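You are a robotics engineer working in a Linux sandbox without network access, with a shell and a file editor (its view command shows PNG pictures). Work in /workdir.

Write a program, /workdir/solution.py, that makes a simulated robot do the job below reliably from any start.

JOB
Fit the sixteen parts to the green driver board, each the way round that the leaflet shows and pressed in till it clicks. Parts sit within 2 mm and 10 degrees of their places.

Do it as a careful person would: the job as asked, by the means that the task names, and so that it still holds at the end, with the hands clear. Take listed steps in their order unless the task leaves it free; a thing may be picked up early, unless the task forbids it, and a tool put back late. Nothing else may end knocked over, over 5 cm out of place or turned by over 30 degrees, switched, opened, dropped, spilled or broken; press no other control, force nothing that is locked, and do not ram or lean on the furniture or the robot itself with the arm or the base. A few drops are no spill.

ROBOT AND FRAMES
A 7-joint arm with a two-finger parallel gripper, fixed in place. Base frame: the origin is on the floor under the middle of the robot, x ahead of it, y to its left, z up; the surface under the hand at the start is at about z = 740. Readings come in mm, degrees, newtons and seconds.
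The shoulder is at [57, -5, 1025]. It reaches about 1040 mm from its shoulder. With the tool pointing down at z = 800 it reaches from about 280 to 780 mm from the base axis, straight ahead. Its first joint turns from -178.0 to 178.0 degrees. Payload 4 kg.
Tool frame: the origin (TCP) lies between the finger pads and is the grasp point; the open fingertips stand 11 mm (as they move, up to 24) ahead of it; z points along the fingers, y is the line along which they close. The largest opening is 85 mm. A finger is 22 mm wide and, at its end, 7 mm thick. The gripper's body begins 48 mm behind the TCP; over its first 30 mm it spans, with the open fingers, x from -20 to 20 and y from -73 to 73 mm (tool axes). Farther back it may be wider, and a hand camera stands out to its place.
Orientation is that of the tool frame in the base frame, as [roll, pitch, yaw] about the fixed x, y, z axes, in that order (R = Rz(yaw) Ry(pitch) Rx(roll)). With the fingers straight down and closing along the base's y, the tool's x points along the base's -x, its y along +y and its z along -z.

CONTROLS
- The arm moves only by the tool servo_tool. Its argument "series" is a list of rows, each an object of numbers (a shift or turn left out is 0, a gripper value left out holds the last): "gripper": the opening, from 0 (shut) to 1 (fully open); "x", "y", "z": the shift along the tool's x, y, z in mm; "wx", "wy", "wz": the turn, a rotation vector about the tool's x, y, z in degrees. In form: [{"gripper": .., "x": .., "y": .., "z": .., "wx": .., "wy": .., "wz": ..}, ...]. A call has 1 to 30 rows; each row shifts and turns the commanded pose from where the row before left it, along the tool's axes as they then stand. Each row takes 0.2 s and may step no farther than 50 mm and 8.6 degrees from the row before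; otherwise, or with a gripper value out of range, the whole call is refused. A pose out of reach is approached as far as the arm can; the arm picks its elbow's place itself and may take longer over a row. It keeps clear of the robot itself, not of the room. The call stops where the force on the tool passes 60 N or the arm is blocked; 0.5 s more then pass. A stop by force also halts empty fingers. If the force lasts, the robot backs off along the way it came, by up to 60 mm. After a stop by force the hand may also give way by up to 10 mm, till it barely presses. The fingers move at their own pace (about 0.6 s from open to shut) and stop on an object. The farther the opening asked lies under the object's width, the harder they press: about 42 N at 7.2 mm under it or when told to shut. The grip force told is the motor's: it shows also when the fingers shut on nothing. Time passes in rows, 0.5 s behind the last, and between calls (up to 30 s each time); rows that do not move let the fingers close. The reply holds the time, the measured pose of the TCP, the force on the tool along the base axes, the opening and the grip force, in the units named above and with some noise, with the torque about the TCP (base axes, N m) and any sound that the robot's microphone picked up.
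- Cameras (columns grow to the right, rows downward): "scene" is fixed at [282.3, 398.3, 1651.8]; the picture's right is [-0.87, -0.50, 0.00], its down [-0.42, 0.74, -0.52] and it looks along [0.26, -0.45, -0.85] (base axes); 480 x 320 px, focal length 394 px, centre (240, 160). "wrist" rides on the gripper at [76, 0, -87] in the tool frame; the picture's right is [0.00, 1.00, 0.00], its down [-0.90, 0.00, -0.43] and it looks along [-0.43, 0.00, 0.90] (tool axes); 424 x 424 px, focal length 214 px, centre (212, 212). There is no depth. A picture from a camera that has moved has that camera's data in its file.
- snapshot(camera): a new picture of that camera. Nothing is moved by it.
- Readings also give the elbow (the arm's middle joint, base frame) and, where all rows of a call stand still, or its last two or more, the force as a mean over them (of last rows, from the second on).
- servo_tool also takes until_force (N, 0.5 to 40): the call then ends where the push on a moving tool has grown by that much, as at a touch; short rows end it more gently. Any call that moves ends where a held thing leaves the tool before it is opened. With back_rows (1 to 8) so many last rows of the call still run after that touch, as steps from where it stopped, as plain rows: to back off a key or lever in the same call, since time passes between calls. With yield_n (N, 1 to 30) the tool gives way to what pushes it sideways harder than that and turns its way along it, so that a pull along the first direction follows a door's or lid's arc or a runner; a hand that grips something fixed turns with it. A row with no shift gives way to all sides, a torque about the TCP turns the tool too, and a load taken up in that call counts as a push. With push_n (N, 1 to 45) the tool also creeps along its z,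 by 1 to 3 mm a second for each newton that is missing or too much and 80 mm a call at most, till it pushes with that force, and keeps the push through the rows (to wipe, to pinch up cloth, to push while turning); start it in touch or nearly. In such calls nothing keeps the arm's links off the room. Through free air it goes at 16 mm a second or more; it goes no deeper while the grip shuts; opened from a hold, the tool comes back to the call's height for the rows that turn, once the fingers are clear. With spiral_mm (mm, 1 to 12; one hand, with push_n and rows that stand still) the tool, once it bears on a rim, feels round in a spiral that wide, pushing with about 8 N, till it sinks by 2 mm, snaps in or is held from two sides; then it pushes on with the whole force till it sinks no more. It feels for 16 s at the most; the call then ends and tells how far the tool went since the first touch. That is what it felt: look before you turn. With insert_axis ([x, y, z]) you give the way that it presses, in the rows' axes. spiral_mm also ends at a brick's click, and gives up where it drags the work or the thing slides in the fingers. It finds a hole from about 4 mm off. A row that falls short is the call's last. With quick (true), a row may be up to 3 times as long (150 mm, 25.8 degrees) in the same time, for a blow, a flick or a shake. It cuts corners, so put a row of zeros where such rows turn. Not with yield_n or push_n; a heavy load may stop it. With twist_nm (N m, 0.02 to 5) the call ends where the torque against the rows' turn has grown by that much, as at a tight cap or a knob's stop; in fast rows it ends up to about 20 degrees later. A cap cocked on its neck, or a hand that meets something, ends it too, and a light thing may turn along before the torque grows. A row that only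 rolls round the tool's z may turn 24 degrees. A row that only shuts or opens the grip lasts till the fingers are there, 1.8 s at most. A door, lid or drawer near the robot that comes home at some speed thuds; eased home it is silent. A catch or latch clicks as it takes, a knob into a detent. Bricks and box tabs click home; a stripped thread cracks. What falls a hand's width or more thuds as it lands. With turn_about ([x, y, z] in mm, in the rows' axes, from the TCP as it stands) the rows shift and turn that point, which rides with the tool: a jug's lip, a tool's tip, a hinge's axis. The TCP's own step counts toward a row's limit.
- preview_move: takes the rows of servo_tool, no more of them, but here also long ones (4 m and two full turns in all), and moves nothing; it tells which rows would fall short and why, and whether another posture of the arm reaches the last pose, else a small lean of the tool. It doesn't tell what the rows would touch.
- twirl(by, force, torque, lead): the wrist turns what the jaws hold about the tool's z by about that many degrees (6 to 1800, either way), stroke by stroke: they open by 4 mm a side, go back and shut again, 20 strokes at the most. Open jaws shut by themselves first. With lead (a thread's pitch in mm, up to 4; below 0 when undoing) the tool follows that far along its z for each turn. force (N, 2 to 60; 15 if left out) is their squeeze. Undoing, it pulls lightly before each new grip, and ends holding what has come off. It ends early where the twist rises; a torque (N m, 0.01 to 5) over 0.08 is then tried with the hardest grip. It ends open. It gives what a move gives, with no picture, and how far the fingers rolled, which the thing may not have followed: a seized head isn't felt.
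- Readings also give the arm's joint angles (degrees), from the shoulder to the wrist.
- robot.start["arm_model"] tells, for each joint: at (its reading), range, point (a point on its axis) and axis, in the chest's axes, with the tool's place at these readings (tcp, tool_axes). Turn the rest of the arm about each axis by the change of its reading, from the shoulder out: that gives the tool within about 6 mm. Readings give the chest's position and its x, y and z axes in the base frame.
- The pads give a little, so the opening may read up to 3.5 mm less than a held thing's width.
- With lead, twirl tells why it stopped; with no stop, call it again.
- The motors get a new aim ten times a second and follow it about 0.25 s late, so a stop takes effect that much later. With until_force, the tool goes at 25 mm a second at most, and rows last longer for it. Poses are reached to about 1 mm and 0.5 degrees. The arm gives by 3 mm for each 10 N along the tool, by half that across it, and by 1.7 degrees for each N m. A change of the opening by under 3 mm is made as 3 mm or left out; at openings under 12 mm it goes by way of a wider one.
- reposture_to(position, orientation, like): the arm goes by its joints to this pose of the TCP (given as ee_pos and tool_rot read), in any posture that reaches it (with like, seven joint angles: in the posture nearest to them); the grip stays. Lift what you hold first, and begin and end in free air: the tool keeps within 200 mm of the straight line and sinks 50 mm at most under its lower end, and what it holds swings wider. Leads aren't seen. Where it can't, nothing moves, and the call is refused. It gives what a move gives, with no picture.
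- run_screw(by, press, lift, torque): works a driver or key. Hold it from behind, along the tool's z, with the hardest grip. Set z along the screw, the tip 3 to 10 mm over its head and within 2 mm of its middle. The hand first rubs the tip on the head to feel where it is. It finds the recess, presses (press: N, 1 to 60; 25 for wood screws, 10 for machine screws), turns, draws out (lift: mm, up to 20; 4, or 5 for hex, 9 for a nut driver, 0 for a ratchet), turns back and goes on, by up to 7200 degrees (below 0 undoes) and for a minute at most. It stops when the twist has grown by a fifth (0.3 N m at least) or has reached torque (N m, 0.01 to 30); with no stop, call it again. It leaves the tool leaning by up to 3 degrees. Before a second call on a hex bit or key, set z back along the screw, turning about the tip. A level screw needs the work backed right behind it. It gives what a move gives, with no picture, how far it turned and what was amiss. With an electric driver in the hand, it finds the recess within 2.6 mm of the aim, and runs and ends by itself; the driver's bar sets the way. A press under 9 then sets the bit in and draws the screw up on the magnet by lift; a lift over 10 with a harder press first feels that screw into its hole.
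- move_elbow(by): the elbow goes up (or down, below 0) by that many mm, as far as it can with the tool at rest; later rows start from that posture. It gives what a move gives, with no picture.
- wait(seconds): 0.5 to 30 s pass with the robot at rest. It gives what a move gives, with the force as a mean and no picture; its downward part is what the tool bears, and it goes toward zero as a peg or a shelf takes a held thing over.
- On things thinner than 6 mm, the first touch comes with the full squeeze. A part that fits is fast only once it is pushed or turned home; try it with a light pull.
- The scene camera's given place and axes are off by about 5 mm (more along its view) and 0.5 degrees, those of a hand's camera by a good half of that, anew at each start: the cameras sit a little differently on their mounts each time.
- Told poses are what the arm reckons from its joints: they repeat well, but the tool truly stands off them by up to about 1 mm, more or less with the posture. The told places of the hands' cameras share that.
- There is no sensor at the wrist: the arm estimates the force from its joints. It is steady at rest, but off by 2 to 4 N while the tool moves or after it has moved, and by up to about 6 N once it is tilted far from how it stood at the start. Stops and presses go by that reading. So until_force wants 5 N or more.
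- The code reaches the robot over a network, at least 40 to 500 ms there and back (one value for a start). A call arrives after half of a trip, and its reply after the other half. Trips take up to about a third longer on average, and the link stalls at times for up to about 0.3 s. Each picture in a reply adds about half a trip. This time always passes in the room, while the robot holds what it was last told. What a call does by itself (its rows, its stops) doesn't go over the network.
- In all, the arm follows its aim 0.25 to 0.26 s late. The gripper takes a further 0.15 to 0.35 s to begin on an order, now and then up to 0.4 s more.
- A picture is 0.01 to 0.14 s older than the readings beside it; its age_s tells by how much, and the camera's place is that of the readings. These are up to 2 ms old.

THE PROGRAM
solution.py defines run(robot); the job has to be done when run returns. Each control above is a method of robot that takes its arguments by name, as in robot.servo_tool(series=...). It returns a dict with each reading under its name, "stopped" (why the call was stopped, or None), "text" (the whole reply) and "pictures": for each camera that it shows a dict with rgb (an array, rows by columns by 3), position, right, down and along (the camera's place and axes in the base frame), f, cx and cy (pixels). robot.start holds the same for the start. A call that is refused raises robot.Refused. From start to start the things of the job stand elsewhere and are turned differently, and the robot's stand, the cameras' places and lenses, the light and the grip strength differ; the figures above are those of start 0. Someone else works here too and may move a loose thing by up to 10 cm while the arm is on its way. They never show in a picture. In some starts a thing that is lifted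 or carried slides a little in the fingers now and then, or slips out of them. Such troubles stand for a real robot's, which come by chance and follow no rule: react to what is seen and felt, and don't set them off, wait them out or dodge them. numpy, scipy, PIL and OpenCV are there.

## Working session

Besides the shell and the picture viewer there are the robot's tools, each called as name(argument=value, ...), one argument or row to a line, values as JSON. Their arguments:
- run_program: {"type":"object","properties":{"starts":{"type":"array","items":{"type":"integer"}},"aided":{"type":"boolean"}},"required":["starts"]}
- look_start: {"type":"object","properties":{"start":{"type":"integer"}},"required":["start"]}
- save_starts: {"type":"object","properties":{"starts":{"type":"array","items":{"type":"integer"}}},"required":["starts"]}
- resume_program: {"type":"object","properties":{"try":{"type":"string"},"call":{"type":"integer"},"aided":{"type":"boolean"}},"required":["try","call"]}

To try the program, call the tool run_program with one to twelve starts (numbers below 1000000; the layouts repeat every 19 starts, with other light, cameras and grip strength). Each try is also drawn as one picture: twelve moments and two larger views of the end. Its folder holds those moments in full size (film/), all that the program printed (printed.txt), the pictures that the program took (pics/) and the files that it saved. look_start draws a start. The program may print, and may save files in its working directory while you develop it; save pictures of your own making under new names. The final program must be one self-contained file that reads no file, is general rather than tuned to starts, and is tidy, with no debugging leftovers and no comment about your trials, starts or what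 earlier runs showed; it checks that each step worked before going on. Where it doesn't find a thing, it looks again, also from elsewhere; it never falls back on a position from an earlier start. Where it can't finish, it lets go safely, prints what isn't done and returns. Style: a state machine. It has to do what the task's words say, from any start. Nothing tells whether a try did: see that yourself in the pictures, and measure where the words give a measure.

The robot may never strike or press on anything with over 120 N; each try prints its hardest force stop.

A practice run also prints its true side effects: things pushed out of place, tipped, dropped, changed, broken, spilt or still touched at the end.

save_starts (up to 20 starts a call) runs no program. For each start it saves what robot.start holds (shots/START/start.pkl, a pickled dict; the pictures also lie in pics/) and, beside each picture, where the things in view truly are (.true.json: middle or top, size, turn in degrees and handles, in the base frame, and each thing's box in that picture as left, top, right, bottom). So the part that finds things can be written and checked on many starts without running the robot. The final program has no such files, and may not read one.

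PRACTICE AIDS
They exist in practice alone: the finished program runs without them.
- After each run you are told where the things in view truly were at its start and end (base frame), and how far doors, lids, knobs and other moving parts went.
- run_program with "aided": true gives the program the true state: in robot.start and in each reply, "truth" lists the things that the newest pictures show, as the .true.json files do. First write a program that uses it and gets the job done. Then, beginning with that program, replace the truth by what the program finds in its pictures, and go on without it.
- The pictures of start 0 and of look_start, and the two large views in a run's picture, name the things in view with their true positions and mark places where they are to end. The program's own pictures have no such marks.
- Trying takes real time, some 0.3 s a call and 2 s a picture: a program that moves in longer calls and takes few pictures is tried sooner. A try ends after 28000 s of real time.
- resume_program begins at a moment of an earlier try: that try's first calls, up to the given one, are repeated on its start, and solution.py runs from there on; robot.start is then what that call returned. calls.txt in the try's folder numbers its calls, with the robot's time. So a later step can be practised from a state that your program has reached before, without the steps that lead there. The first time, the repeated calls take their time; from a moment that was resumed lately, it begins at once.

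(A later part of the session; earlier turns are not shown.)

```bash
cd /workdir; grep -v "push_n': [159]}" runs/026_start8/x.txt | cut -c1-150 | sed -n '112,330p'
```

```text
#317 t535 STAGE 
   #321 hand [ 0.  -0.3 -0.4] [-6.1 -0.2 -3.4] sup393 mis0.34 gap 15.5 
#326 t553 INSPECT ('capacitor', 2)
   study capacitor 2 [ 422.5 -334.4  747.8] tilt91 sup785 mis0.30 lead0.06 so0.98
   study capacitor 3 [ 422.  -334.4  748.3] tilt90 sup737 mis0.33 lead0.06 so0.97
   study capacitor 4 [ 421.9 -334.4  748. ] tilt90 sup703 mis0.30 lead0.04 so0.97
   study capacitor 5 [ 421.9 -334.4  748. ] tilt90 sup670 mis0.28 lead0.05 so0.97
   study capacitor 6 [ 422.  -334.5  748.3] tilt89 sup656 mis0.25 lead0.07 so0.97
#348 t584 PICK 
   grasp 6.9 w15.6 s5.0 tilt+45
   #352 seen [-0.2  0.1 -0. ] sup534 mis0.41
#358 t604 WEIGH 
   #360 hand [-1.5  0.   0.7] [-0.8  0.1 -1.4] sup213 mis0.58 gap 15.9 
#360 t604 CARRY 
   #364 hand [-0.5  0.  -0.4] [1.4 0.  1. ] sup-174 mis0.18 gap 15.9 
      offset [-1.2, 2.02, 29.87] [-0.1 -0.3 -2.9] F [-1.3 -1.1 -1.7]
#364 t614 ALIGN 
   #366 hand [-0.5  0.  -0.4] [3.2 0.1 2.6] sup-93 mis0.21 gap 15.9 
   board 1 [-0.4 -0.   0.2] [-0.1 -0.1  0.1] mis0.49
      offset [-0.11, -0.6, 4.23] [ 0.1 -0.1 -2.7] F [-1.1 -0.2 -1.9]
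   #369 hand [-0.5 -0.  -0.5] [2.5 0.  2.3] sup-164 mis0.20 gap 15.9 
   board 1 [0.1 0.2 0. ] [ 0.2  0.2 -0. ] mis0.47
      offset [0.75, -0.5, 4.37] [ 0.4 -0.1  0.7] F [-2.3 -0.8 -2.2]
#370 t622 SCAN 
   scan [1.4 0.1] 5N [ 0.7  0.2 -0.2] 9N [ 0.8  0.5 -0.7] [769.0, 800.0] 2 
   scan [-1.6  0.1] 5N [-1.9  0.1  0.2] 9N [-2.   0.1  0.1] [770.0, 801.0] 3 
   scan [0.1 1.3] 5N [-0.1  0.9 -0.8] 9N [-0.1  1.  -1.7] [768.0, 799.0] 1 
   scan [-0.  -1.3] 5N [-0.4 -1.4  0.3] 9N [-0.4 -1.4  0.3] [770.0, 801.0] 2 
   scan [0.1 3.5] 5N [-0.4  3.8  0.4] 9N [-0.3  3.8  0.3] [770.0, 801.0] 2 
   #422 hand [-0.6  0.  -0.6] [3.  0.1 2.6] sup29 mis0.22 gap 15.9 
   board 1 [ 0.1 -0.  -0.3] [0.1 0.1 0. ] mis0.51
   board 1 [ 0.1 -0.  -0.3] [0.2 0.  0. ] mis0.51
#422 t698 RESURVEY 
    #428 servo  [ 412.5 -355.9  770.3] F [-2.  -1.5  1.3] gap 15.9 stopped in row 12: TOUCH 
#431 t714 SURVEY 
   cannot [429.  280.  878.4] +0 [  81.1   60.    87.8   99.3  119.2  -83.6 -164.3] -> [429. 480. 878.] +0  row 5, 6, 7, 8 (row 5: joint 6, 7 at its e
   cannot [429.  280.  878.4] +0 [  81.1   60.    87.8   99.3  119.2  -83.6 -164.3] -> [429. 480. 878.] +0  row 7, 8, 9 (row 7: joint 6, 7 at its end 
   cannot [429.  280.  878.4] +0 [  81.1   60.    87.8   99.3  119.2  -83.6 -164.3] -> [429. 480. 878.] +0  row 3, 4, 5, 6, 7 (row 3: joint 6, 7 at it
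   cannot [429.  280.  878.4] +0 [  81.1   60.    87.8   99.3  119.2  -83.6 -164.3] -> [429. 480. 878.] +0  row 8, 9 (row 8: joint 6, 7 at its end (1 
    #450 repos  [401.1 443.6 893.9] F [ 1.2 -0.6 -0.8] gap 85.1  
   board 5 [-0.8 -0.1  0.6] [ 0.3 -0.9  0.8] mis1.00
   board 17 [-0.2  0.1 -1.5] [-0.5  0.3 -0.1] mis0.16
   spotted [('relay', [632, -354, 747]), ('power ', [767, -61, 760]), ('relay', [758, -163, 767]), ('yellow', [534, -321, 750]), ('plug', [565, 164, 7
#493 t805 CHOOSE 
#493 t805 INSPECT ('capacitor', 2)
   study capacitor 2 [ 414.5 -348.1  748.6] tilt90 sup572 mis0.20 lead0.19 so0.94
   study capacitor 3 [ 414.3 -348.1  748.3] tilt90 sup542 mis0.32 lead0.13 so0.96
#505 t835 PICK 
   grasp 6.7 w15.6 s5.0 tilt+60
   #509 seen [-0.2  0.   0. ] sup681 mis0.26
#515 t851 WEIGH 
   #517 hand [-1.2  0.1  0.6] [ 1.1 -0.1  2.3] sup300 mis0.52 gap 15.9 
#517 t851 CARRY 
   #520 hand [-0.4  0.  -0.6] [-0.2 -0.1 -0.4] sup386 mis0.30 gap 15.9 
      offset [1.31, -1.63, 30.27] [ 0.1 -0.3  3. ] F [ 1.2 -1.6  1.8]
#520 t858 ALIGN 
   #522 hand [-0.3  0.1 -0.4] [-0.3 -0.1 -0.8] sup207 mis0.19 gap 15.9 
      offset [-0.46, -0.22, 4.26] [0.3 0.  0.5] F [ 1.2 -2.7  3.7]
#526 t868 INSERT 
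    #529 servo {'push_n': 15} [505.8 -90.9 802.8] F [-0.7 -0.1 15.5] gap 15.9  
#529 t874 SEAT 
    #530 servo {'push_n': 24} [506.  -91.1 799.5] F [-0.4  0.4 23.5] gap 15.9  snap
    #531 servo {'push_n': 2} [506.1 -91.4 799.9] F [ 3.7 -1.7  1.4] gap 15.9  
#531 t879 RELEASE 
#534 t884 VERIFY 
   #537 seen [-0.4  0.6 -5.7] [ 0.7 -0.5  0.4] sup302 mis0.29
   #537 seen [-0.4  0.6 -5. ] [1.6 0.  0.3] sup294 mis0.28
#537 t886 CHOOSE 
#537 t886 INSPECT ('power module', 3)
   study power module 2 [767.6 -61.  759.7] tilt0 sup1403 mis0.31 lead1.00 so1.00
   study power module 3 [767.6 -61.  759.7] tilt0 sup1435 mis0.28 lead1.00 so1.00
#548 t905 PICK 
   grasp 1.9 w20.3 s5.0 tilt+7
   #552 seen [-0.  -0.4  0.1] sup1623 mis0.16
#558 t923 WEIGH 
   #560 hand [ 0.   0.1 -0.7] [0.1 0.2 0. ] sup1043 mis0.40 gap 20.7 
#560 t923 CARRY 
   #564 hand [ 0.1  0.1 -0.8] [ 0.4  0.3 -0.4] sup128 mis0.29 gap 20.7 
      offset [-0.81, -0.49, 31.15] [ 0.1 -0.3  0.6] F [ 0.5 -0.7  0.4]
#564 t928 ALIGN 
   #566 hand [ 0.1  0.1 -0.9] [ 0.3  0.3 -0.2] sup362 mis0.34 gap 20.7 
      offset [-0.53, -0.7, 4.04] [ 0.1 -0.1 -0.1] F [ 1.7 -1.2  0.7]
#569 t937 SCAN 
   scan [1.2 0. ] 5N [0.7 0.4 1. ] 9N [0.3 0.4 0.2] [770.0, 790.0] 1 
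   scan [-1.3  0.1] 5N [-1.   0.4  0.9] 9N [-1.   0.4  0.5] [770.0, 791.0] 1 
   scan [-0.   1.3] 5N [-0.1  0.5  0.8] 9N [-0.4  0.5  0.1] [770.0, 790.0] 0 
   scan [-0.1 -1.3] 5N [-0.4 -1.3  1.8] 9N [-0.4 -1.3  1.7] [771.0, 792.0] 1 
   scan [-0.1  3.5] 5N [0.1 4.1 1.7] 9N [0.1 4.1 1.7] [771.0, 792.0] 0 
   #627 hand [ 0.   0.1 -0.8] [ 0.3  0.3 -0.3] sup198 mis0.30 gap 20.7 
      offset [-0.26, 3.3, 9.39] [ 0.3 -0.8  0.4] F [-0.1  0.5 -0.4]
#627 t1020 ALIGN 
   #629 hand [ 0.1  0.1 -0.9] [ 0.2  0.3 -0.1] sup146 mis0.28 gap 20.7 
      offset [-0.16, -0.84, 4.85] [ 0.2  0.2 -0.3] F [ 2.  -0.9  1.1]
#631 t1026 INSERT 
    #634 servo {'push_n': 15} [ 563.3 -104.6  799.7] F [-4.5 -3.  15.6] gap 20.7  
#634 t1032 SEAT 
    #635 servo {'push_n': 24} [ 563.6 -104.4  796.8] F [-6.  -2.1 22.9] gap 20.7  snap
    #636 servo {'push_n': 2} [ 563.6 -104.4  796.9] F [ 2.8 -3.2  0.7] gap 20.7  
#636 t1038 RELEASE 
#639 t1043 VERIFY 
   #641 seen [-1.   0.  -4.3] [-0.9  2.5 -0.5] sup975 mis0.16
   #641 seen [-1.1  0.  -4. ] [-0.8  2.5 -0.6] sup968 mis0.16
   board 2 [ 0.  -0.   0.3] [0.  0.2 0. ] mis0.16
   #646 seen [-0.3 -0.  -4.9] [-1.2  0.7 -0.3] sup760 mis0.18
   #646 seen [-0.3 -0.  -4.9] [-1.1  0.7 -0.3] sup759 mis0.18
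#646 t1054 CHOOSE 
#646 t1054 INSPECT ('driver', 4)
   cannot [ 590.7 -140.3  835.3] -42 [ -52.7   50.8  -53.3  125.4  -45.1  -40.1 -140. ] -> [837.9  59.4 824. ] -42  row 6, 7, 8, 9 (row 6: joint 4 at 
   study driver 2 [831.4  91.9 747.7] tilt103 sup361 mis0.19 lead1.00 so0.93
   study driver 3 [831.4  91.9 747.9] tilt104 sup328 mis0.22 lead1.00 so0.94
#659 t1071 PICK 
   grasp 26.7 w20.1 s5.0 tilt+15
   #664 seen [0.2 0.1 0. ] sup316 mis0.17
#670 t1095 WEIGH 
   #671 hand [ 0.2 -0.2 -1.9] [-0.4  0.   0.3] sup284 mis0.43 gap 20.7 
   staging 23.7 (array([423.5, 327.2, 750. ]), 'down', array([ 1. , -0. ,  0.3]), '+14')
#671 t1095 STAGE 
   #675 hand [ 0.4  0.1 -3.1] [-0.1  0.3  0.2] sup263 mis0.29 gap 20.7 
    #677 servo  [419.1 334.9 768.6] F [-1.1  0.3  1.9] gap 20.7 stopped in row 10: TOUCH 
#680 t1114 INSPECT ('driver', 4)
   study driver 2 [418.1 337.5 748.2] tilt106 sup536 mis0.32 lead1.00 so0.99
   study driver 3 [418.3 337.7 747.8] tilt106 sup471 mis0.35 lead1.00 so0.99
#692 t1133 PICK 
   grasp 17.8 w20.1 s5.0 tilt-46
   #695 seen [0.4 0.  0.2] sup154 mis0.48
#701 t1148 WEIGH 
   #702 hand [-0.3  0.4 -0.2] [-0.7 -0.1  0.9] sup90 mis0.60 gap 20.4 
   staging 10.6 (array([405.9, 349.1, 740. ]), 'down', array([-0., -0., -1.]), '+60')
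#702 t1148 STAGE 
   #706 hand [-0.2  0.   0.1] [-0.7  0.   1.2] sup298 mis0.38 gap 20.4 
    #708 servo  [418.8 328.7 762.8] F [-3.9 -0.6  1. ] gap 20.4 stopped in row 11: TOUCH 
#711 t1163 INSPECT ('driver', 4)
   study driver 2 [406.1 350.3 751.3] tilt1 sup366 mis0.35 lead1.00 so0.99
   study driver 3 [406.2 350.4 751.1] tilt1 sup351 mis0.40 lead1.00 so0.99
#724 t1188 PICK 
   grasp 1.7 w15.1 s5.0 tilt-1
   #728 seen [ 0.1 -0.2  0. ] sup341 mis0.33
#734 t1204 WEIGH 
   #735 hand [-0.1  0.2 -0.9] [ 0.3  0.1 -0.1] sup144 mis0.51 gap 15.5 
#735 t1204 CARRY 
   #739 hand [-0.   0.2 -0.2] [ 0.5  0.1 -0.5] sup-174 mis0.46 gap 15.5 
      offset [0.08, -0.45, 29.92] [ 0.1 -0.2  0.2] F [ 0.7 -1.  -0.4]
#739 t1210 ALIGN 
   #742 hand [-0.1  0.2 -0.6] [ 0.4  0.2 -0.1] sup-109 mis0.20 gap 15.5 
      offset [0.21, -0.58, 5.3] [ 0.  -0.1 -0.1] F [ 0.2 -0.1  2.3]
#746 t1221 SCAN 
   scan [ 1.4 -0.1] 5N [ 0.3 -0.6 -0.7] 9N [ 0.1  0.1 -3.8] [767.0, 789.0] 2 
   scan [-1.6  0.5] 5N [-0.5  0.1 -3.8] 9N [-0.5  0.1 -3.9] [768.0, 789.0] 0 
   scan [-0.   1.3] 5N [-0.4  0.6 -3.8] 9N [-0.5  0.6 -3.9] [767.0, 789.0] 2 
   scan [ 0.3 -1.7] 5N [-0.5 -1.7  0.5] 9N [-0.6 -1.7  0.5] [772.0, 794.0] 2 
   scan [-0.1  3.5] 5N [-0.4  3.6  1.1] 9N [-0.5  3.5  1.1] [772.0, 794.0] 3 
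   #809 hand [-0.   0.1 -0.9] [ 0.2  0.2 -0.1] sup-131 mis0.19 gap 15.5 
      offset [-0.32, 2.23, 8.81] [-1.3  0.4  0. ] F [-0.1 -0.9  1.4]
#809 t1307 ALIGN 
   #812 hand [-0.1  0.1 -0.5] [ 0.3  0.1 -0.1] sup-57 mis0.22 gap 15.5 
      offset [0.55, -0.94, 4.79] [ 0.1 -0.1 -0.1] F [ 1.1 -2.8  0.6]
#816 t1317 INSERT 
    #819 servo {'push_n': 15} [687.8 -50.3 797.3] F [-3.7 -2.9 14.3] gap 15.5  
    #821 servo {'push_n': 20, 'spiral_mm': 2.5} [686.6 -50.2 797.7] F [ 2.5 -2.2  2.2] gap 15.5 stopped in row 10: it sank and bears again, or is held
#821 t1334 SEAT 
    #822 servo {'push_n': 24} [686.9 -50.2 797.6] F [-6.7 -0.8 23.9] gap 15.5  
    #823 servo {'push_n': 31} [687.1 -50.3 797.5] F [-9.4 -0.5 29.9] gap 15.5  
    #824 servo {'push_n': 2} [687.  -50.3 797.8] F [ 1.9 -1.3  1.5] gap 15.5  
   #826 hand [-0.1  0.1 -0.5] [0.1 0.1 0.1] sup65 mis0.21 gap 15.5 
      offset [-0.13, -0.68, -3.65] [-0.5  2.7 -0. ] F [ 1.9 -1.3  1.5]
#826 t1343 RELEASE 
#829 t1349 VERIFY 
   #832 seen [-0.1 -0.6 -5.9] [-4.7  0.4  0.4] sup355 mis0.23
   #832 seen [-0.1 -0.7 -5. ] [-3.4  0.4  0.2] sup343 mis0.23
#832 t1350 PRESS 
    #836 servo {'push_n': 22} [690.5 -53.4 811.7] F [-4.5  0.5 21.2] gap 0.0  snap
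#838 t1362 VERIFY 
   #841 seen [ 0.2 -0.3 -6.4] [-3.4 -0.  -0.6] sup347 mis0.24
   #841 seen [ 0.1 -0.4 -5.7] [-2.2  0.1 -0.3] sup344 mis0.23
OUT OF TIME
#841 t1364 LEAVE 
```

```bash
cd /workdir; for s in 3 9 11; do echo == $s; grep -E "scan|SCAN" runs/026_start$s/x.txt | cut -c1-110; done
```

```text
== 3
#117 t164 SCAN 
   scan [1.4 0.1] 5N [1.2 0.1 0.4] 9N [ 0.5  0.  -0.6] [771.0, 786.0] 1 
   scan [-1.2  0.1] 5N [-1.2 -1.1  0.1] 9N [-1.1 -1.1  0.1] [772.0, 786.0] 1 
   scan [-0.   1.4] 5N [-0.4  0.4  0.2] 9N [-0.5  0.4 -0.3] [771.0, 786.0] 1 
   scan [ 0.  -1.4] 5N [-0.8  0.6  0.1] 9N [-0.7  0.5 -0.7] [771.0, 786.0] 2 
   scan [-0.2  3.4] 5N [-0.5  3.1  1.1] 9N [-0.9  3.2  0.9] [772.0, 788.0] 1 
#267 t366 SCAN 
   scan [1.4 0.2] 5N [1.4 0.1 5.8] 9N [1.3 0.1 5.7] [773.0, 783.0] 0 
   scan [-1.3 -0.1] 5N [-1.8 -0.5  5.5] 9N [-1.9 -0.5  5.4] [772.0, 783.0] 1 
   scan [0.1 1.3] 5N [0.3 1.3 5.7] 9N [0.3 1.4 5.8] [773.0, 783.0] 1 
   scan [ 0.1 -1.2] 5N [ 0.1 -1.1  5.8] 9N [ 0.  -1.2  5.7] [773.0, 783.0] 0 
   scan [0.5 3.5] 5N [0.4 3.5 5.5] 9N [0.5 3.5 5.5] [772.0, 783.0] 0 
#614 t870 SCAN 
   scan [ 1.3 -0.1] 5N [1. 0. 0.] 9N [ 0.9  0.3 -0.6] [771.0, 802.0] 2 
   scan [-1.3 -0.1] 5N [-1.5  0.2  0.2] 9N [-1.5  0.2 -0.6] [771.0, 802.0] 2 
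   scan [0.  1.3] 5N [ 0.1  1.5 -0.1] 9N [-0.2  1.5 -1. ] [771.0, 802.0] 2 
   scan [ 0.1 -1.3] 5N [-0.1 -1.2  0.2] 9N [-0.2 -1.2  0.2] [772.0, 803.0] 3 
   scan [-0.   3.4] 5N [-0.3  3.7  0.3] 9N [-0.3  3.7  0.3] [772.0, 803.0] 2 
#813 t1119 SCAN 
   scan [1.3 0.1] 5N [1.4 0.7 0.4] 9N [1.4 0.7 0.3] [771.0, 792.0] 1 
   scan [-1.4  0.1] 5N [-1.6  0.8  1. ] 9N [-1.6  0.8  0.7] [772.0, 792.0] 0 
   scan [-0.1  1.2] 5N [-0.4  1.   0.7] 9N [-0.9  0.8 -0.2] [771.0, 792.0] 1 
   scan [-0.4 -1.1] 5N [-1.3  1.1  0.6] 9N [-1.3  1.1  0.5] [771.0, 792.0] 1 
   scan [0.1 3.4] 5N [-0.4  3.3  1.7] 9N [-0.7  3.3  1.5] [773.0, 793.0] 1 
== 9
#98 t117 SCAN 
   scan [ 1.3 -0. ] 5N [ 1.2 -0.5  0.9] 9N [ 1.3 -0.4  0.5] [771.0, 786.0] 1 
   scan [-1.3 -0.1] 5N [-1.1 -0.4  1. ] 9N [-0.8 -0.4  0.7] [771.0, 787.0] 1 
   scan [-0.1  1.3] 5N [ 0.3 -0.4  0.5] 9N [ 0.4 -0.4  0.2] [771.0, 786.0] 0 
   scan [-0.1 -1.3] 5N [-0.2 -0.2  0.7] 9N [ 0.1 -0.5 -0.8] [770.0, 785.0] 1 
   scan [0.  3.2] 5N [0.3 3.3 1.7] 9N [0.5 3.4 1.5] [772.0, 787.0] 1 
#278 t330 SCAN 
   scan [1.3 0.1] 5N [ 1.5 -0.4  0.9] 9N [ 1.5 -0.4  0.9] [771.0, 783.0] 2 
   scan [-1.1  0.1] 5N [-1.2  0.   0.6] 9N [-1.   0.1  0.4] [771.0, 783.0] 2 
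   scan [0.  1.2] 5N [0.7 0.4 0.2] 9N [ 0.8  0.4 -0.2] [771.0, 782.0] 2 
   scan [-0.1 -1.4] 5N [ 0.3 -0.8  0.2] 9N [ 0.5 -0.6 -0.7] [771.0, 782.0] 1 
   scan [0.1 3.4] 5N [0.4 3.5 1.1] 9N [0.3 3.6 0.6] [773.0, 783.0] 0 
#750 t1022 SCAN 
   scan [ 1.3 -0.1] 5N [ 1.4  0.9 -0.3] 9N [ 1.3  0.9 -0.3] [772.0, 802.0] 1 
   scan [-1.2  0.1] 5N [-0.2  0.5 -0.8] 9N [-0.1  0.5 -2.1] [769.0, 801.0] 5 
   scan [-0.1  1.4] 5N [ 0.9  0.7 -0.5] 9N [ 0.9  0.7 -0.5] [771.0, 803.0] 5 
   scan [ 0.1 -1.4] 5N [ 0.7 -0.4 -0.5] 9N [ 0.9 -0.3 -0.6] [771.0, 802.0] 1 
   scan [-0.2  3.2] 5N [0.1 3.7 0.3] 9N [0.2 3.7 0.2] [772.0, 803.0] 3 
#856 t1155 SCAN 
   scan [1.3 0.1] 5N [ 1.4 -0.9 -0.5] 9N [ 1.3 -0.8 -0.8] [771.0, 792.0] 1 
   scan [-1.6  0.1] 5N [-0.8 -0.7 -0.6] 9N [-0.8 -0.5 -1.6] [771.0, 792.0] 1 
   scan [-0.1  1.3] 5N [ 1.  -0.9 -0.8] 9N [ 1.1 -0.8 -1. ] [771.0, 792.0] 1 
   scan [ 0.  -1.3] 5N [ 1.  -0.8 -0.5] 9N [ 1.2 -0.5 -1.1] [770.0, 792.0] 3 
   scan [0.6 3.3] 5N [0.6 3.4 0.3] 9N [ 0.9  3.5 -0.1] [772.0, 793.0] 1 
== 11
#87 t129 SCAN 
   scan [ 1.4 -0. ] 5N [1.  0.5 1.2] 9N [1.  0.5 0.8] [772.0, 787.0] 1 
   scan [-1.4  0.1] 5N [-1.   0.5  0. ] 9N [-1.   0.5 -0.4] [771.0, 786.0] 1 
   scan [0.1 1.2] 5N [-0.1  0.5  0.5] 9N [-0.2  0.6  0. ] [771.0, 787.0] 1 
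   scan [ 0.  -1.2] 5N [ 0.2 -1.2  1.3] 9N [ 0.2  0.5 -0.3] [771.0, 786.0] 1 
   scan [0.  3.3] 5N [-0.   3.7  1.6] 9N [0.  3.9 1.5] [772.0, 788.0] 2 
#791 t1294 SCAN 
   scan [ 1.3 -0. ] 5N [ 1.1  0.2 -2.5] 9N [ 0.8  0.7 -2.8] [772.0, 802.0] 1 
   scan [-1.3  0. ] 5N [-1.4  0.2 -2.8] 9N [-1.4  0.2 -3.3] [771.0, 801.0] 0 
   scan [-0.4  1.1] 5N [-0.3  0.6 -2.6] 9N [-0.5  0.5 -3.4] [771.0, 801.0] 1 
   scan [-0.  -1.3] 5N [-0.3 -0.6 -2.4] 9N [-0.3 -0.5 -3.8] [771.0, 801.0] 3 
   scan [0.1 3.4] 5N [-0.   3.7 -2.3] 9N [-0.1  3.7 -2.4] [772.0, 803.0] 5 
#890 t1436 SCAN 
   scan [ 1.3 -0. ] 5N [0.8 0.9 0.6] 9N [0.8 0.9 0.6] [772.0, 792.0] 1 
   scan [-1.2 -0.1] 5N [-1.2  0.7  0.6] 9N [-1.2  0.8 -0.1] [771.0, 792.0] 2 
   scan [-0.   1.3] 5N [-0.4  0.9  0.4] 9N [-0.4  0.7 -0.5] [771.0, 792.0] 1 
   scan [-0.1 -1.2] 5N [0.1 0.5 0.5] 9N [-0.2  0.3 -0.4] [771.0, 792.0] 0 
   scan [0. 3.] 5N [0.1 3.5 1.2] 9N [0.2 3.6 1. ] [773.0, 793.0] 1 
```

```bash
cd /workdir; grep -v -E "push_n': [159]}|scan|cannot" runs/026_start3/x.txt | cut -c1-120 | sed -n '18,175p'
```

```text
#79 t105 ALIGN 
#80 t106 PUT_ASIDE 
#88 t117 INSPECT ('controller', 0)
   study controller 2 [ 539.1 -100.   755.5] tilt0 sup1195 mis0.30 lead1.00 so1.00
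   study controller 3 [ 538.8 -100.2  756. ] tilt0 sup1229 mis0.28 lead1.00 so1.00
#99 t134 PICK 
   grasp 2.4 w18.0 s5.0 tilt+0
   #102 seen [ 0.1  0.2 -0.1] sup997 mis0.30
#108 t147 WEIGH 
   #109 hand [-0.   0.  -0.9] [-0.   0.2  0.1] sup804 mis0.47 gap 18.8 
#109 t147 CARRY 
   #113 hand [-0.   0.1 -0.7] [ 0.3  0.2 -0.2] sup-68 mis0.26 gap 18.5 
   board 1 [ 0.  -0.1 -0.4] [1.1 0.8 0.3] mis0.10
      offset [0.5, -0.7, 31.82] [ 0.6  1.  -0.1] F [-0.4 -0.3  0.5]
#113 t159 ALIGN 
   #115 hand [-0.   0.  -0.9] [ 0.5  0.2 -0.5] sup260 mis0.30 gap 18.5 
      offset [0.21, -0.52, 4.05] [-0.3  0.2  0. ] F [ 0.2 -0.2  1.1]
#117 t164 SCAN 
   #171 hand [-0.   0.1 -1. ] [ 0.3  0.2 -0.3] sup64 mis0.31 gap 18.5 
      offset [-0.05, 2.34, 7.55] [-0.4 -0.5  0.1] F [-0.3 -0.7 -0.7]
#171 t229 ALIGN 
   #173 hand [-0.   0.1 -1.2] [ 0.4  0.2 -0.4] sup142 mis0.29 gap 18.5 
      offset [0.14, -0.34, 4.59] [-0.2 -0.1 -0.1] F [-0.4 -0.1  0.6]
#174 t232 INSERT 
    #177 servo {'push_n': 15} [722.7 -10.  799.5] F [-2.  -0.7 14. ] gap 18.5  
#177 t237 SEAT 
    #178 servo {'push_n': 24} [722.4  -9.9 796.7] F [-6.8  0.5 23.2] gap 18.5  
    #179 servo {'push_n': 31} [722.4  -9.9 796.6] F [-7.9 -0.3 31. ] gap 18.5  
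    #180 servo {'push_n': 2} [722.5  -9.9 796.7] F [2.8 0.5 2.3] gap 18.5  
   #181 hand [-0.2  0.1 -1.7] [ 0.2  0.1 -0.2] sup331 mis0.33 gap 18.5 
      offset [-0.43, 0.22, -2.6] [ 0.5  1.2 -0.4] F [2.8 0.5 2.3]
#181 t245 RELEASE 
#184 t249 VERIFY 
   #186 seen [ 0.   0.4 -4.1] [ 3.4  0.9 -0.2] sup1044 mis0.41
   #186 seen [-0.   0.3 -4.1] [ 3.   1.1 -0.2] sup1054 mis0.41
#186 t251 PRESS 
    #189 servo {'push_n': 22} [722.5  -9.4 800.1] F [-6.2  0.6 22.7] gap 0.0  snap
#191 t260 VERIFY 
   #193 seen [ 0.2  0.  -6.1] [ 0.4 -0.  -0.2] sup1069 mis0.42
   #193 seen [ 0.1 -0.  -5.9] [ 0.2 -0.  -0.2] sup1069 mis0.43
#193 t261 CHOOSE 
#193 t261 INSPECT ('chip', 1)
   study chip 2 [850.6 311.5 745.5] tilt179 sup850 mis0.11 lead0.05 so0.92
   study chip 3 [850.8 311.5 745.1] tilt179 sup809 mis0.09 lead0.02 so0.94
   study chip 4 [850.6 311.5 745.2] tilt179 sup663 mis0.12 lead0.04 so0.91
   study chip 5 [850.7 311.4 745.1] tilt179 sup652 mis0.12 lead0.08 so0.92
#211 t284 PICK 
   grasp 31.5 w35.6 s5.0 tilt+52
   #214 seen [0.5 0.1 0.1] sup1096 mis0.14
#220 t299 WEIGH 
   #221 hand [-1.7  0.   0.6] [-0.1 -0.7  0.1] sup1047 mis0.25 gap 36.1 
   staging 19.2 (array([405.6, 346.5, 748.1]), 'down', array([-0.,  1., -0.]), '-36')
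#221 t299 STAGE 
   #224 hand [-0.5  0.  -0.7] [ 0.  -0.2 -0.1] sup740 mis0.13 gap 36.1 
    #226 servo  [413.5 338.1 764.9] F [ 0.  -0.5  1. ] gap 36.1 stopped in row 10: TOUCH 
#229 t311 INSPECT ('chip', 1)
   study chip 2 [400.9 350.9 748.6] tilt88 sup407 mis0.30 lead0.08 so0.89
   study chip 3 [400.7 351.  748.6] tilt87 sup431 mis0.29 lead0.09 so0.89
   study chip 4 [400.8 350.9 748.6] tilt88 sup503 mis0.26 lead0.09 so0.89
#242 t333 PICK 
   grasp 8.7 w35.6 s5.0 tilt-28
   #246 seen [-0.2 -0.1 -0.1] sup704 mis0.17
#252 t348 WEIGH 
   #253 hand [-0.2  0.1 -0.3] [ 0.  -0.3 -0.1] sup652 mis0.19 gap 36.1 
#253 t348 CARRY 
   #257 hand [-0.5  0.1  0.1] [-0.1 -0.2 -0. ] sup-102 mis0.35 gap 36.1 
   board 1 [ 1.4 -0.7  0.1] [ 1.9  1.1 -0.8] mis0.26
      offset [1.7, -1.77, 32.35] [1.9 1.3 0.7] F [0.1 1.8 0.7]
#257 t356 ALIGN 
   #259 hand [-0.4  0.1  0.1] [-0.  -0.2 -0.1] sup-19 mis0.45 gap 36.1 
   board 1 [-3.2  0.7 -0.3] [-3.1 -2.9  1.1] mis0.21
      offset [-1.89, 1.29, 1.74] [-2.8 -3.  -1.2] F [0.1 0.  2.2]
   #261 hand [-0.4  0.1  0.1] [ 0.  -0.2 -0.1] sup17 mis0.44 gap 36.1 
   board 1 [-0.  -0.7 -2.4] [-0.1  1.1 -0.3] mis0.12
      offset [0.43, -0.6, 8.26] [0.1 1.4 0.2] F [0.7 0.6 2.5]
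   #263 hand [-0.4  0.   0.1] [ 0.  -0.1 -0. ] sup27 mis0.36 gap 36.1 
   board 1 [-0.2 -0.4 -2.2] [-0.2  0.8 -0.2] mis0.13
      offset [-0.34, -0.68, 7.35] [-0.4  1.2 -0.2] F [-0.5  0.8  3.3]
   #265 hand [-0.5  0.   0.2] [-0.1 -0.1  0.1] sup4 mis0.37 gap 36.1 
   board 1 [-1.2 -0.6 -1. ] [ 0.5  0.1 -0. ] mis0.14
      offset [-0.62, -0.72, 6.78] [ 0.5  0.3 -0.2] F [1.2 1.8 2.4]
#267 t366 SCAN 
    #273 servo  [663.    8.4 799.1] F [0.8 0.6 3.3] gap 36.1 stopped in row 2: TOUCH 
    #281 servo  [665.5   8.1 799.2] F [-0.6  1.2  3.3] gap 36.1 stopped in row 5: TOUCH 
   #322 hand [-0.4 -0.   0.2] [ 0.1 -0.1 -0. ] sup-105 mis0.38 gap 36.1 
   board 1 [ 0.2 -0.  -2.1] [-1.4  0.5 -0.2] mis0.21
      offset [0.47, 3.5, 14.66] [-1.7  0.7 -0.2] F [0.4 1.6 0.6]
#322 t433 ALIGN 
    #323 servo  [664.4   8.6 798.8] F [-0.3  0.2  2.8] gap 36.1 stopped in row 4: TOUCH 
   #324 hand [-0.3  0.1  0.1] [ 0.1 -0.2 -0.1] sup39 mis0.49 gap 36.1 
   board 1 [-0.1 -0.1  1.5] [ 0.8 -0.2  0. ] mis0.13
      offset [0.6, 0.41, 6.46] [ 0.6  0.  -0.1] F [-0.3  0.2  2.8]
#326 t437 INSERT 
    #329 servo {'push_n': 15} [664.9   8.8 798.7] F [-0.3  1.6 13.9] gap 36.1  
    #331 servo {'push_n': 20, 'spiral_mm': 2.5} [667.5  11.  792.4] F [0.  0.2 2.7] gap 36.1 stopped in row 10: it sank 
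#331 t449 SEAT 
    #332 servo {'push_n': 2} [667.5  11.  792.4] F [-0.2  0.2  2. ] gap 36.1  
#332 t451 RELEASE 
#335 t455 VERIFY 
   board 1 [ 2.  -0.2 -1.4] [-0.7  1.6 -0.7] mis0.35
   #337 seen [-1.  -1.   0.3] [ 1.5  0.2 -0. ] sup-1 mis0.37
   #337 seen [-1.  -1.   0.3] [ 1.2  0.1 -0.1] sup-1 mis0.37
   board 2 [-0.4 -0.1  0.2] [ 0.6 -0.2  0. ] mis0.30
   #340 seen [-1.5 -0.  -4. ] [-2.1  1.5  0.6] sup-302 mis0.33
   #340 seen [-2.   1.1 -3.1] [6.3 1.9 0.5] sup-274 mis0.25
   board 3 [ 0.4  0.  -0.1] [-0.5  0.2 -0. ] mis0.25
   #344 seen [ 0.1  0.1 -4.4] [-2.9  1.8  0.2] sup-274 mis0.46
   #344 seen [-1.5  1.2 -2.8] [5.8 1.2 0.6] sup-214 mis0.39
#347 t481 INSPECT ('chip', 1)
   study chip 2 [666.1  -8.6 773.2] tilt4 sup-32 mis0.33 lead1.00 so0.61
   spotted [('chip', [754, 55, 760])]
#354 t486 CHOOSE 
#354 t486 INSPECT ('chip', 1)
   study chip 2 [768.3  60.2 754.8] tilt123 sup42 mis0.14 lead0.37 so0.07
   spotted [('chip', [729, 107, 763])]
#360 t491 CHOOSE 
#360 t491 INSPECT ('chip', 1)
   study chip 2 [743.3 101.8 762.6] tilt101 sup-301 mis0.61 lead1.00 so0.57
   spotted [('chip', [968, -94, 747])]
#369 t496 CHOOSE 
#369 t496 INSPECT ('chip', 1)
   study chip 2 [961.6 -81.9 771.1] tilt57 sup-226 mis0.38 lead1.00 so0.00
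#376 t513 CHOOSE 
#376 t513 SEEK ('chip', 1)
#389 t530 CHOOSE 
#389 t530 SEEK ('chip', 1)
    #406 repos  [401.1 443.8 894. ] F [ 0.  -1.4  0.2] gap 84.8  
   board 14 [1.3 2.  7.8] [ 1.8 -2.4  0.8] mis0.10
#440 t591 CHOOSE 
#440 t591 SEEK ('chip', 1)
   board 14 [-0. -0.  0.] [-0.1  0.1  0. ] mis0.12
   spotted [('chip', [572, 388, 763])]
#482 t654 CHOOSE 
#482 t654 INSPECT ('chip', 1)
   study chip 2 [582.4 393.1 763.6] tilt76 sup-153 mis0.52 lead1.00 so0.39
   spotted [('chip', [621, 400, 757])]
#488 t680 CHOOSE 
#488 t680 INSPECT ('chip', 1)
   study chip 2 [614.9 410.9 766.1] tilt100 sup-226 mis0.36 lead1.00 so0.54
#495 t694 CHOOSE 
#495 t694 SEEK ('chip', 1)
   spotted [('chip', [501, 330, 762])]
#507 t704 CHOOSE 
#507 t704 INSPECT ('chip', 1)
   study chip 2 [506.3 335.2 762. ] tilt88 sup-212 mis0.98 lead1.00 so0.65
#514 t718 CHOOSE 
#514 t718 SEEK ('chip', 1)
   spotted [('chip', [504, 251, 767])]
#523 t726 CHOOSE 
#523 t726 INSPECT ('chip', 1)
   study chip 2 [488.4 221.8 755.8] tilt88 sup-59 mis9.00 lead1.00 so0.00
#530 t740 CHOOSE 
#530 t740 SEEK ('chip', 1)
#540 t759 CHOOSE 
#540 t759 SEEK ('chip', 1)
   board 14 [-0.1 -0.1 -0.1] [ 0.2 -0.   0.1] mis0.10
   spotted [('driver', [574, 274, 765])]
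#582 t805 CHOOSE 
```

```bash
cd /workdir; grep -v -E "push_n': [159]}|scan|cannot" runs/026_start9/x.txt | cut -c1-110 | sed -n '36,140p'
```

```text
   grasp 1.9 w18.0 s5.0 tilt-2
   #181 seen [-0.1 -0.1  0. ] sup687 mis0.26
#187 t214 WEIGH 
   #189 hand [ 0.   0.  -0.3] [ 0.3  0.1 -0.4] sup-355 mis0.23 gap 18.8 
#189 t214 CARRY 
   #193 hand [ 7.3 -0.3  2. ] [ 0.6 74.3 -0.1] sup86 mis0.12 gap 18.8 MOVED
      offset [-15.41, 0.44, 33.25] [ 0.1 74.5  0.2] F [-1.  -1.5 -1.1]
#193 t216 ALIGN 
#194 t217 PUT_ASIDE 
#202 t229 INSPECT ('controller', 0)
   study controller 2 [391.9 364.1 747.1] tilt0 sup1323 mis0.20 lead1.00 so0.98
   study controller 3 [391.9 364.1 747.2] tilt0 sup1173 mis0.21 lead1.00 so0.97
#213 t241 PICK 
   grasp 2.2 w18.0 s5.0 tilt+0
   #218 seen [ 0.1 -0.2 -0. ] sup1049 mis0.29
#224 t258 WEIGH 
   #226 hand [-0.1 -0.1 -0.6] [-0.1  0.  -0. ] sup813 mis0.54 gap 18.8 
#226 t258 CARRY 
   #229 hand [ 0.1 -0.   0.8] [ 0.3 -0.  -0.4] sup363 mis0.35 gap 18.5 
      offset [0.44, 0.37, 27.52] [ 0.4 -0.5  0.6] F [ 1.3  1.1 -0.5]
#229 t261 ALIGN 
   #232 hand [ 0.1 -0.   0.8] [ 0.4 -0.  -0.6] sup307 mis0.39 gap 18.5 
      offset [0.74, 0.7, 4.55] [0.2 0.  0.3] F [ 0.2 -0.8  1.3]
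#236 t269 INSERT 
    #239 servo {'push_n': 15} [552.3 205.2 800.5] F [-3.  -1.8 14.9] gap 18.5  
#239 t274 SEAT 
    #240 servo {'push_n': 24} [552.5 205.  797.3] F [-6.7 -5.2 22.9] gap 18.5  snap
    #241 servo {'push_n': 2} [552.5 205.1 797.4] F [ 0.7 -3.3  3.1] gap 18.5  
#241 t279 RELEASE 
#244 t283 VERIFY 
   #247 seen [ 0.2  0.5 -5.9] [ 2.3 -0.2 -0.3] sup956 mis0.38
   #247 seen [ 0.3  0.5 -5.8] [ 2.2 -0.4 -0.4] sup958 mis0.38
#247 t284 CHOOSE 
#247 t284 INSPECT ('chip', 1)
   study chip 2 [789.2 414.5 754.6] tilt1 sup1047 mis0.23 lead0.21 so0.84
   study chip 3 [789.2 414.4 754.6] tilt0 sup993 mis0.21 lead0.21 so0.83
#257 t302 PICK 
   grasp 5.8 w35.6 s5.0 tilt+29
   #261 seen [ 0.   0.3 -0. ] sup1169 mis0.09
#267 t317 WEIGH 
   #269 hand [ 0.1 -0.1 -1.9] [-0.2 -1.   0.4] sup1028 mis0.11 gap 36.1 
#269 t317 CARRY 
   #272 hand [ 0.1 -0.2 -1.8] [ 0.  -1.   0.2] sup180 mis0.46 gap 36.1 
      offset [-0.36, -0.5, 29.87] [0.2 0.1 0.4] F [ 1.1  0.5 -0.2]
#272 t323 ALIGN 
   #274 hand [ 0.1 -0.2 -1.9] [-0.1 -1.   0.3] sup97 mis0.35 gap 36.1 
      offset [-0.31, 0.78, 4.69] [-0.3  0.1 -0.4] F [ 0.4  0.8 -0.5]
#278 t330 SCAN 
   #333 hand [ 0.2 -0.2 -2.3] [ 0.1 -1.2  0.2] sup174 mis0.54 gap 36.1 
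      offset [0.16, 3.9, 6.91] [0.5 1.1 0.5] F [ 1.3  1.5 -0.3]
#333 t397 ALIGN 
   #335 hand [ 0.2 -0.1 -2.4] [ 0.1 -1.2  0.2] sup80 mis0.50 gap 36.1 
      offset [-0.85, -0.18, 4.74] [-0.3  0.1  0.3] F [1.7 3.2 0.6]
#339 t404 INSERT 
    #342 servo {'push_n': 15} [606.5 193.2 798.6] F [ 0.1 -0.4 15. ] gap 36.1  
#342 t409 SEAT 
    #343 servo {'push_n': 24} [606.4 193.4 798. ] F [-3.  -1.8 23.2] gap 36.1  
    #344 servo {'push_n': 31} [606.5 193.4 797.8] F [-4.9 -2.4 31.4] gap 36.1  
    #345 servo {'push_n': 2} [606.3 193.4 798.1] F [ 3.9 -0.7  2.5] gap 36.1  
   #346 hand [ 0.1 -0.1 -2.1] [-0.  -1.   0.3] sup90 mis0.52 gap 36.1 
      offset [0.29, -0.43, -2.0] [-0.7 -0.8  0. ] F [ 3.9 -0.7  2.5]
   #349 hand [ 0.2 -0.2 -2.2] [ 0.  -1.1  0.2] sup91 mis0.59 gap 36.1 
      offset [-0.21, -0.78, 11.52] [-0.6 -0.7  0.2] F [ 1.9  0.8 -1.3]
#349 t420 ALIGN 
   #351 hand [ 0.2 -0.1 -2.4] [ 0.2 -1.2  0.1] sup90 mis0.51 gap 36.1 
      offset [0.87, 0.43, 4.14] [ 0.2 -0.1  0.4] F [-0.8 -0.8  0.8]
#353 t425 INSERT 
    #356 servo {'push_n': 15} [607.4 193.4 798.8] F [-2.8 -0.5 14.7] gap 36.1  
    #358 servo {'push_n': 20, 'spiral_mm': 2.5} [606.  192.7 798.3] F [1.7 1.3 0.7] gap 36.1 stopped in row 10
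#358 t449 SEAT 
    #359 servo {'push_n': 24} [606.3 192.8 798.1] F [-4.4 -0.1 23. ] gap 36.1  
    #360 servo {'push_n': 31} [606.4 192.8 798. ] F [-6.5 -0.5 31. ] gap 36.1  
    #361 servo {'push_n': 2} [606.2 192.7 798.3] F [1.4 1.3 2.5] gap 36.1  
   #362 hand [ 0.3 -0.  -2.2] [-0.  -0.8  0.2] sup81 mis0.46 gap 36.1 
      offset [0.28, -0.34, -1.82] [ 0.9 -1.   1.4] F [1.4 1.3 2.5]
   #365 hand [ 0.3 -0.1 -2.3] [ 0.  -1.   0.2] sup74 mis0.58 gap 36.1 
      offset [0.17, -0.75, 11.88] [ 1.3 -1.1  1.5] F [-0.6  1.5 -0.5]
#365 t459 ALIGN 
   #367 hand [ 0.2 -0.1 -2.3] [ 0.1 -1.2  0.2] sup99 mis0.51 gap 36.1 
      offset [-0.9, 1.1, 4.5] [ 0.3 -0.1  0.3] F [ 1.   1.  -1.6]
#371 t467 INSERT 
    #374 servo {'push_n': 15} [606.4 193.3 797.9] F [-2.3 -0.8 14.9] gap 36.1  
#374 t472 SEAT 
    #375 servo {'push_n': 24} [606.4 193.2 797.8] F [-4.7 -1.3 22.8] gap 36.1  
    #376 servo {'push_n': 31} [606.5 193.2 797.8] F [-7.  -2.  30.8] gap 36.1  
    #377 servo {'push_n': 2} [606.5 193.1 798. ] F [ 2.6 -0.5  3. ] gap 36.1  
   #378 hand [ 0.2 -0.  -2.1] [ 0.  -0.8  0.2] sup71 mis0.46 gap 36.1 
      offset [-0.47, -0.36, -2.39] [ 0.1  0.1 -0.1] F [ 2.6 -0.5  3. ]
   #381 hand [ 0.3 -0.1 -2.4] [ 0.1 -1.2  0.2] sup61 mis0.54 gap 36.1 
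      offset [-2.01, 0.14, 11.42] [ 0.5  0.1 -0.1] F [ 0.3  0.4 -0.4]
#381 t483 ALIGN 
   #383 hand [ 0.2 -0.1 -2.3] [ 0.2 -1.2  0. ] sup92 mis0.57 gap 36.1 
      offset [0.45, -0.18, 3.98] [ 0.1 -0.1  0.1] F [-0.3  1.3 -0.6]
#385 t487 INSERT 
    #388 servo {'push_n': 15} [607.7 192.8 798.3] F [-2.9 -3.3 14.5] gap 36.1  
    #390 servo {'push_n': 20, 'spiral_mm': 2.5} [607.  192.  798.4] F [2.  1.1 7. ] gap 36.1  
#390 t511 SEAT 
    #391 servo {'push_n': 24} [607.  192.1 798. ] F [-6.8  0.3 24.5] gap 36.1  
    #392 servo {'push_n': 31} [607.  192.2 797.9] F [-9.2 -0.1 31. ] gap 36.1  
    #393 servo {'push_n': 2} [607.2 192.  798.4] F [0.3 1.7 1.9] gap 36.1  
   #394 hand [ 0.3 -0.  -2.3] [-0.1 -0.7  0.3] sup65 mis0.61 gap 36.1 
      offset [-0.21, -0.41, -1.8] [2.5 1.2 1.3] F [0.3 1.7 1.9]
#397 t523 PUT_ASIDE 
#406 t537 INSPECT ('chip', 1)
   study chip 2 [383.6 366.9 741.5] tilt139 sup-64 mis0.82 lead1.00 so0.28
```

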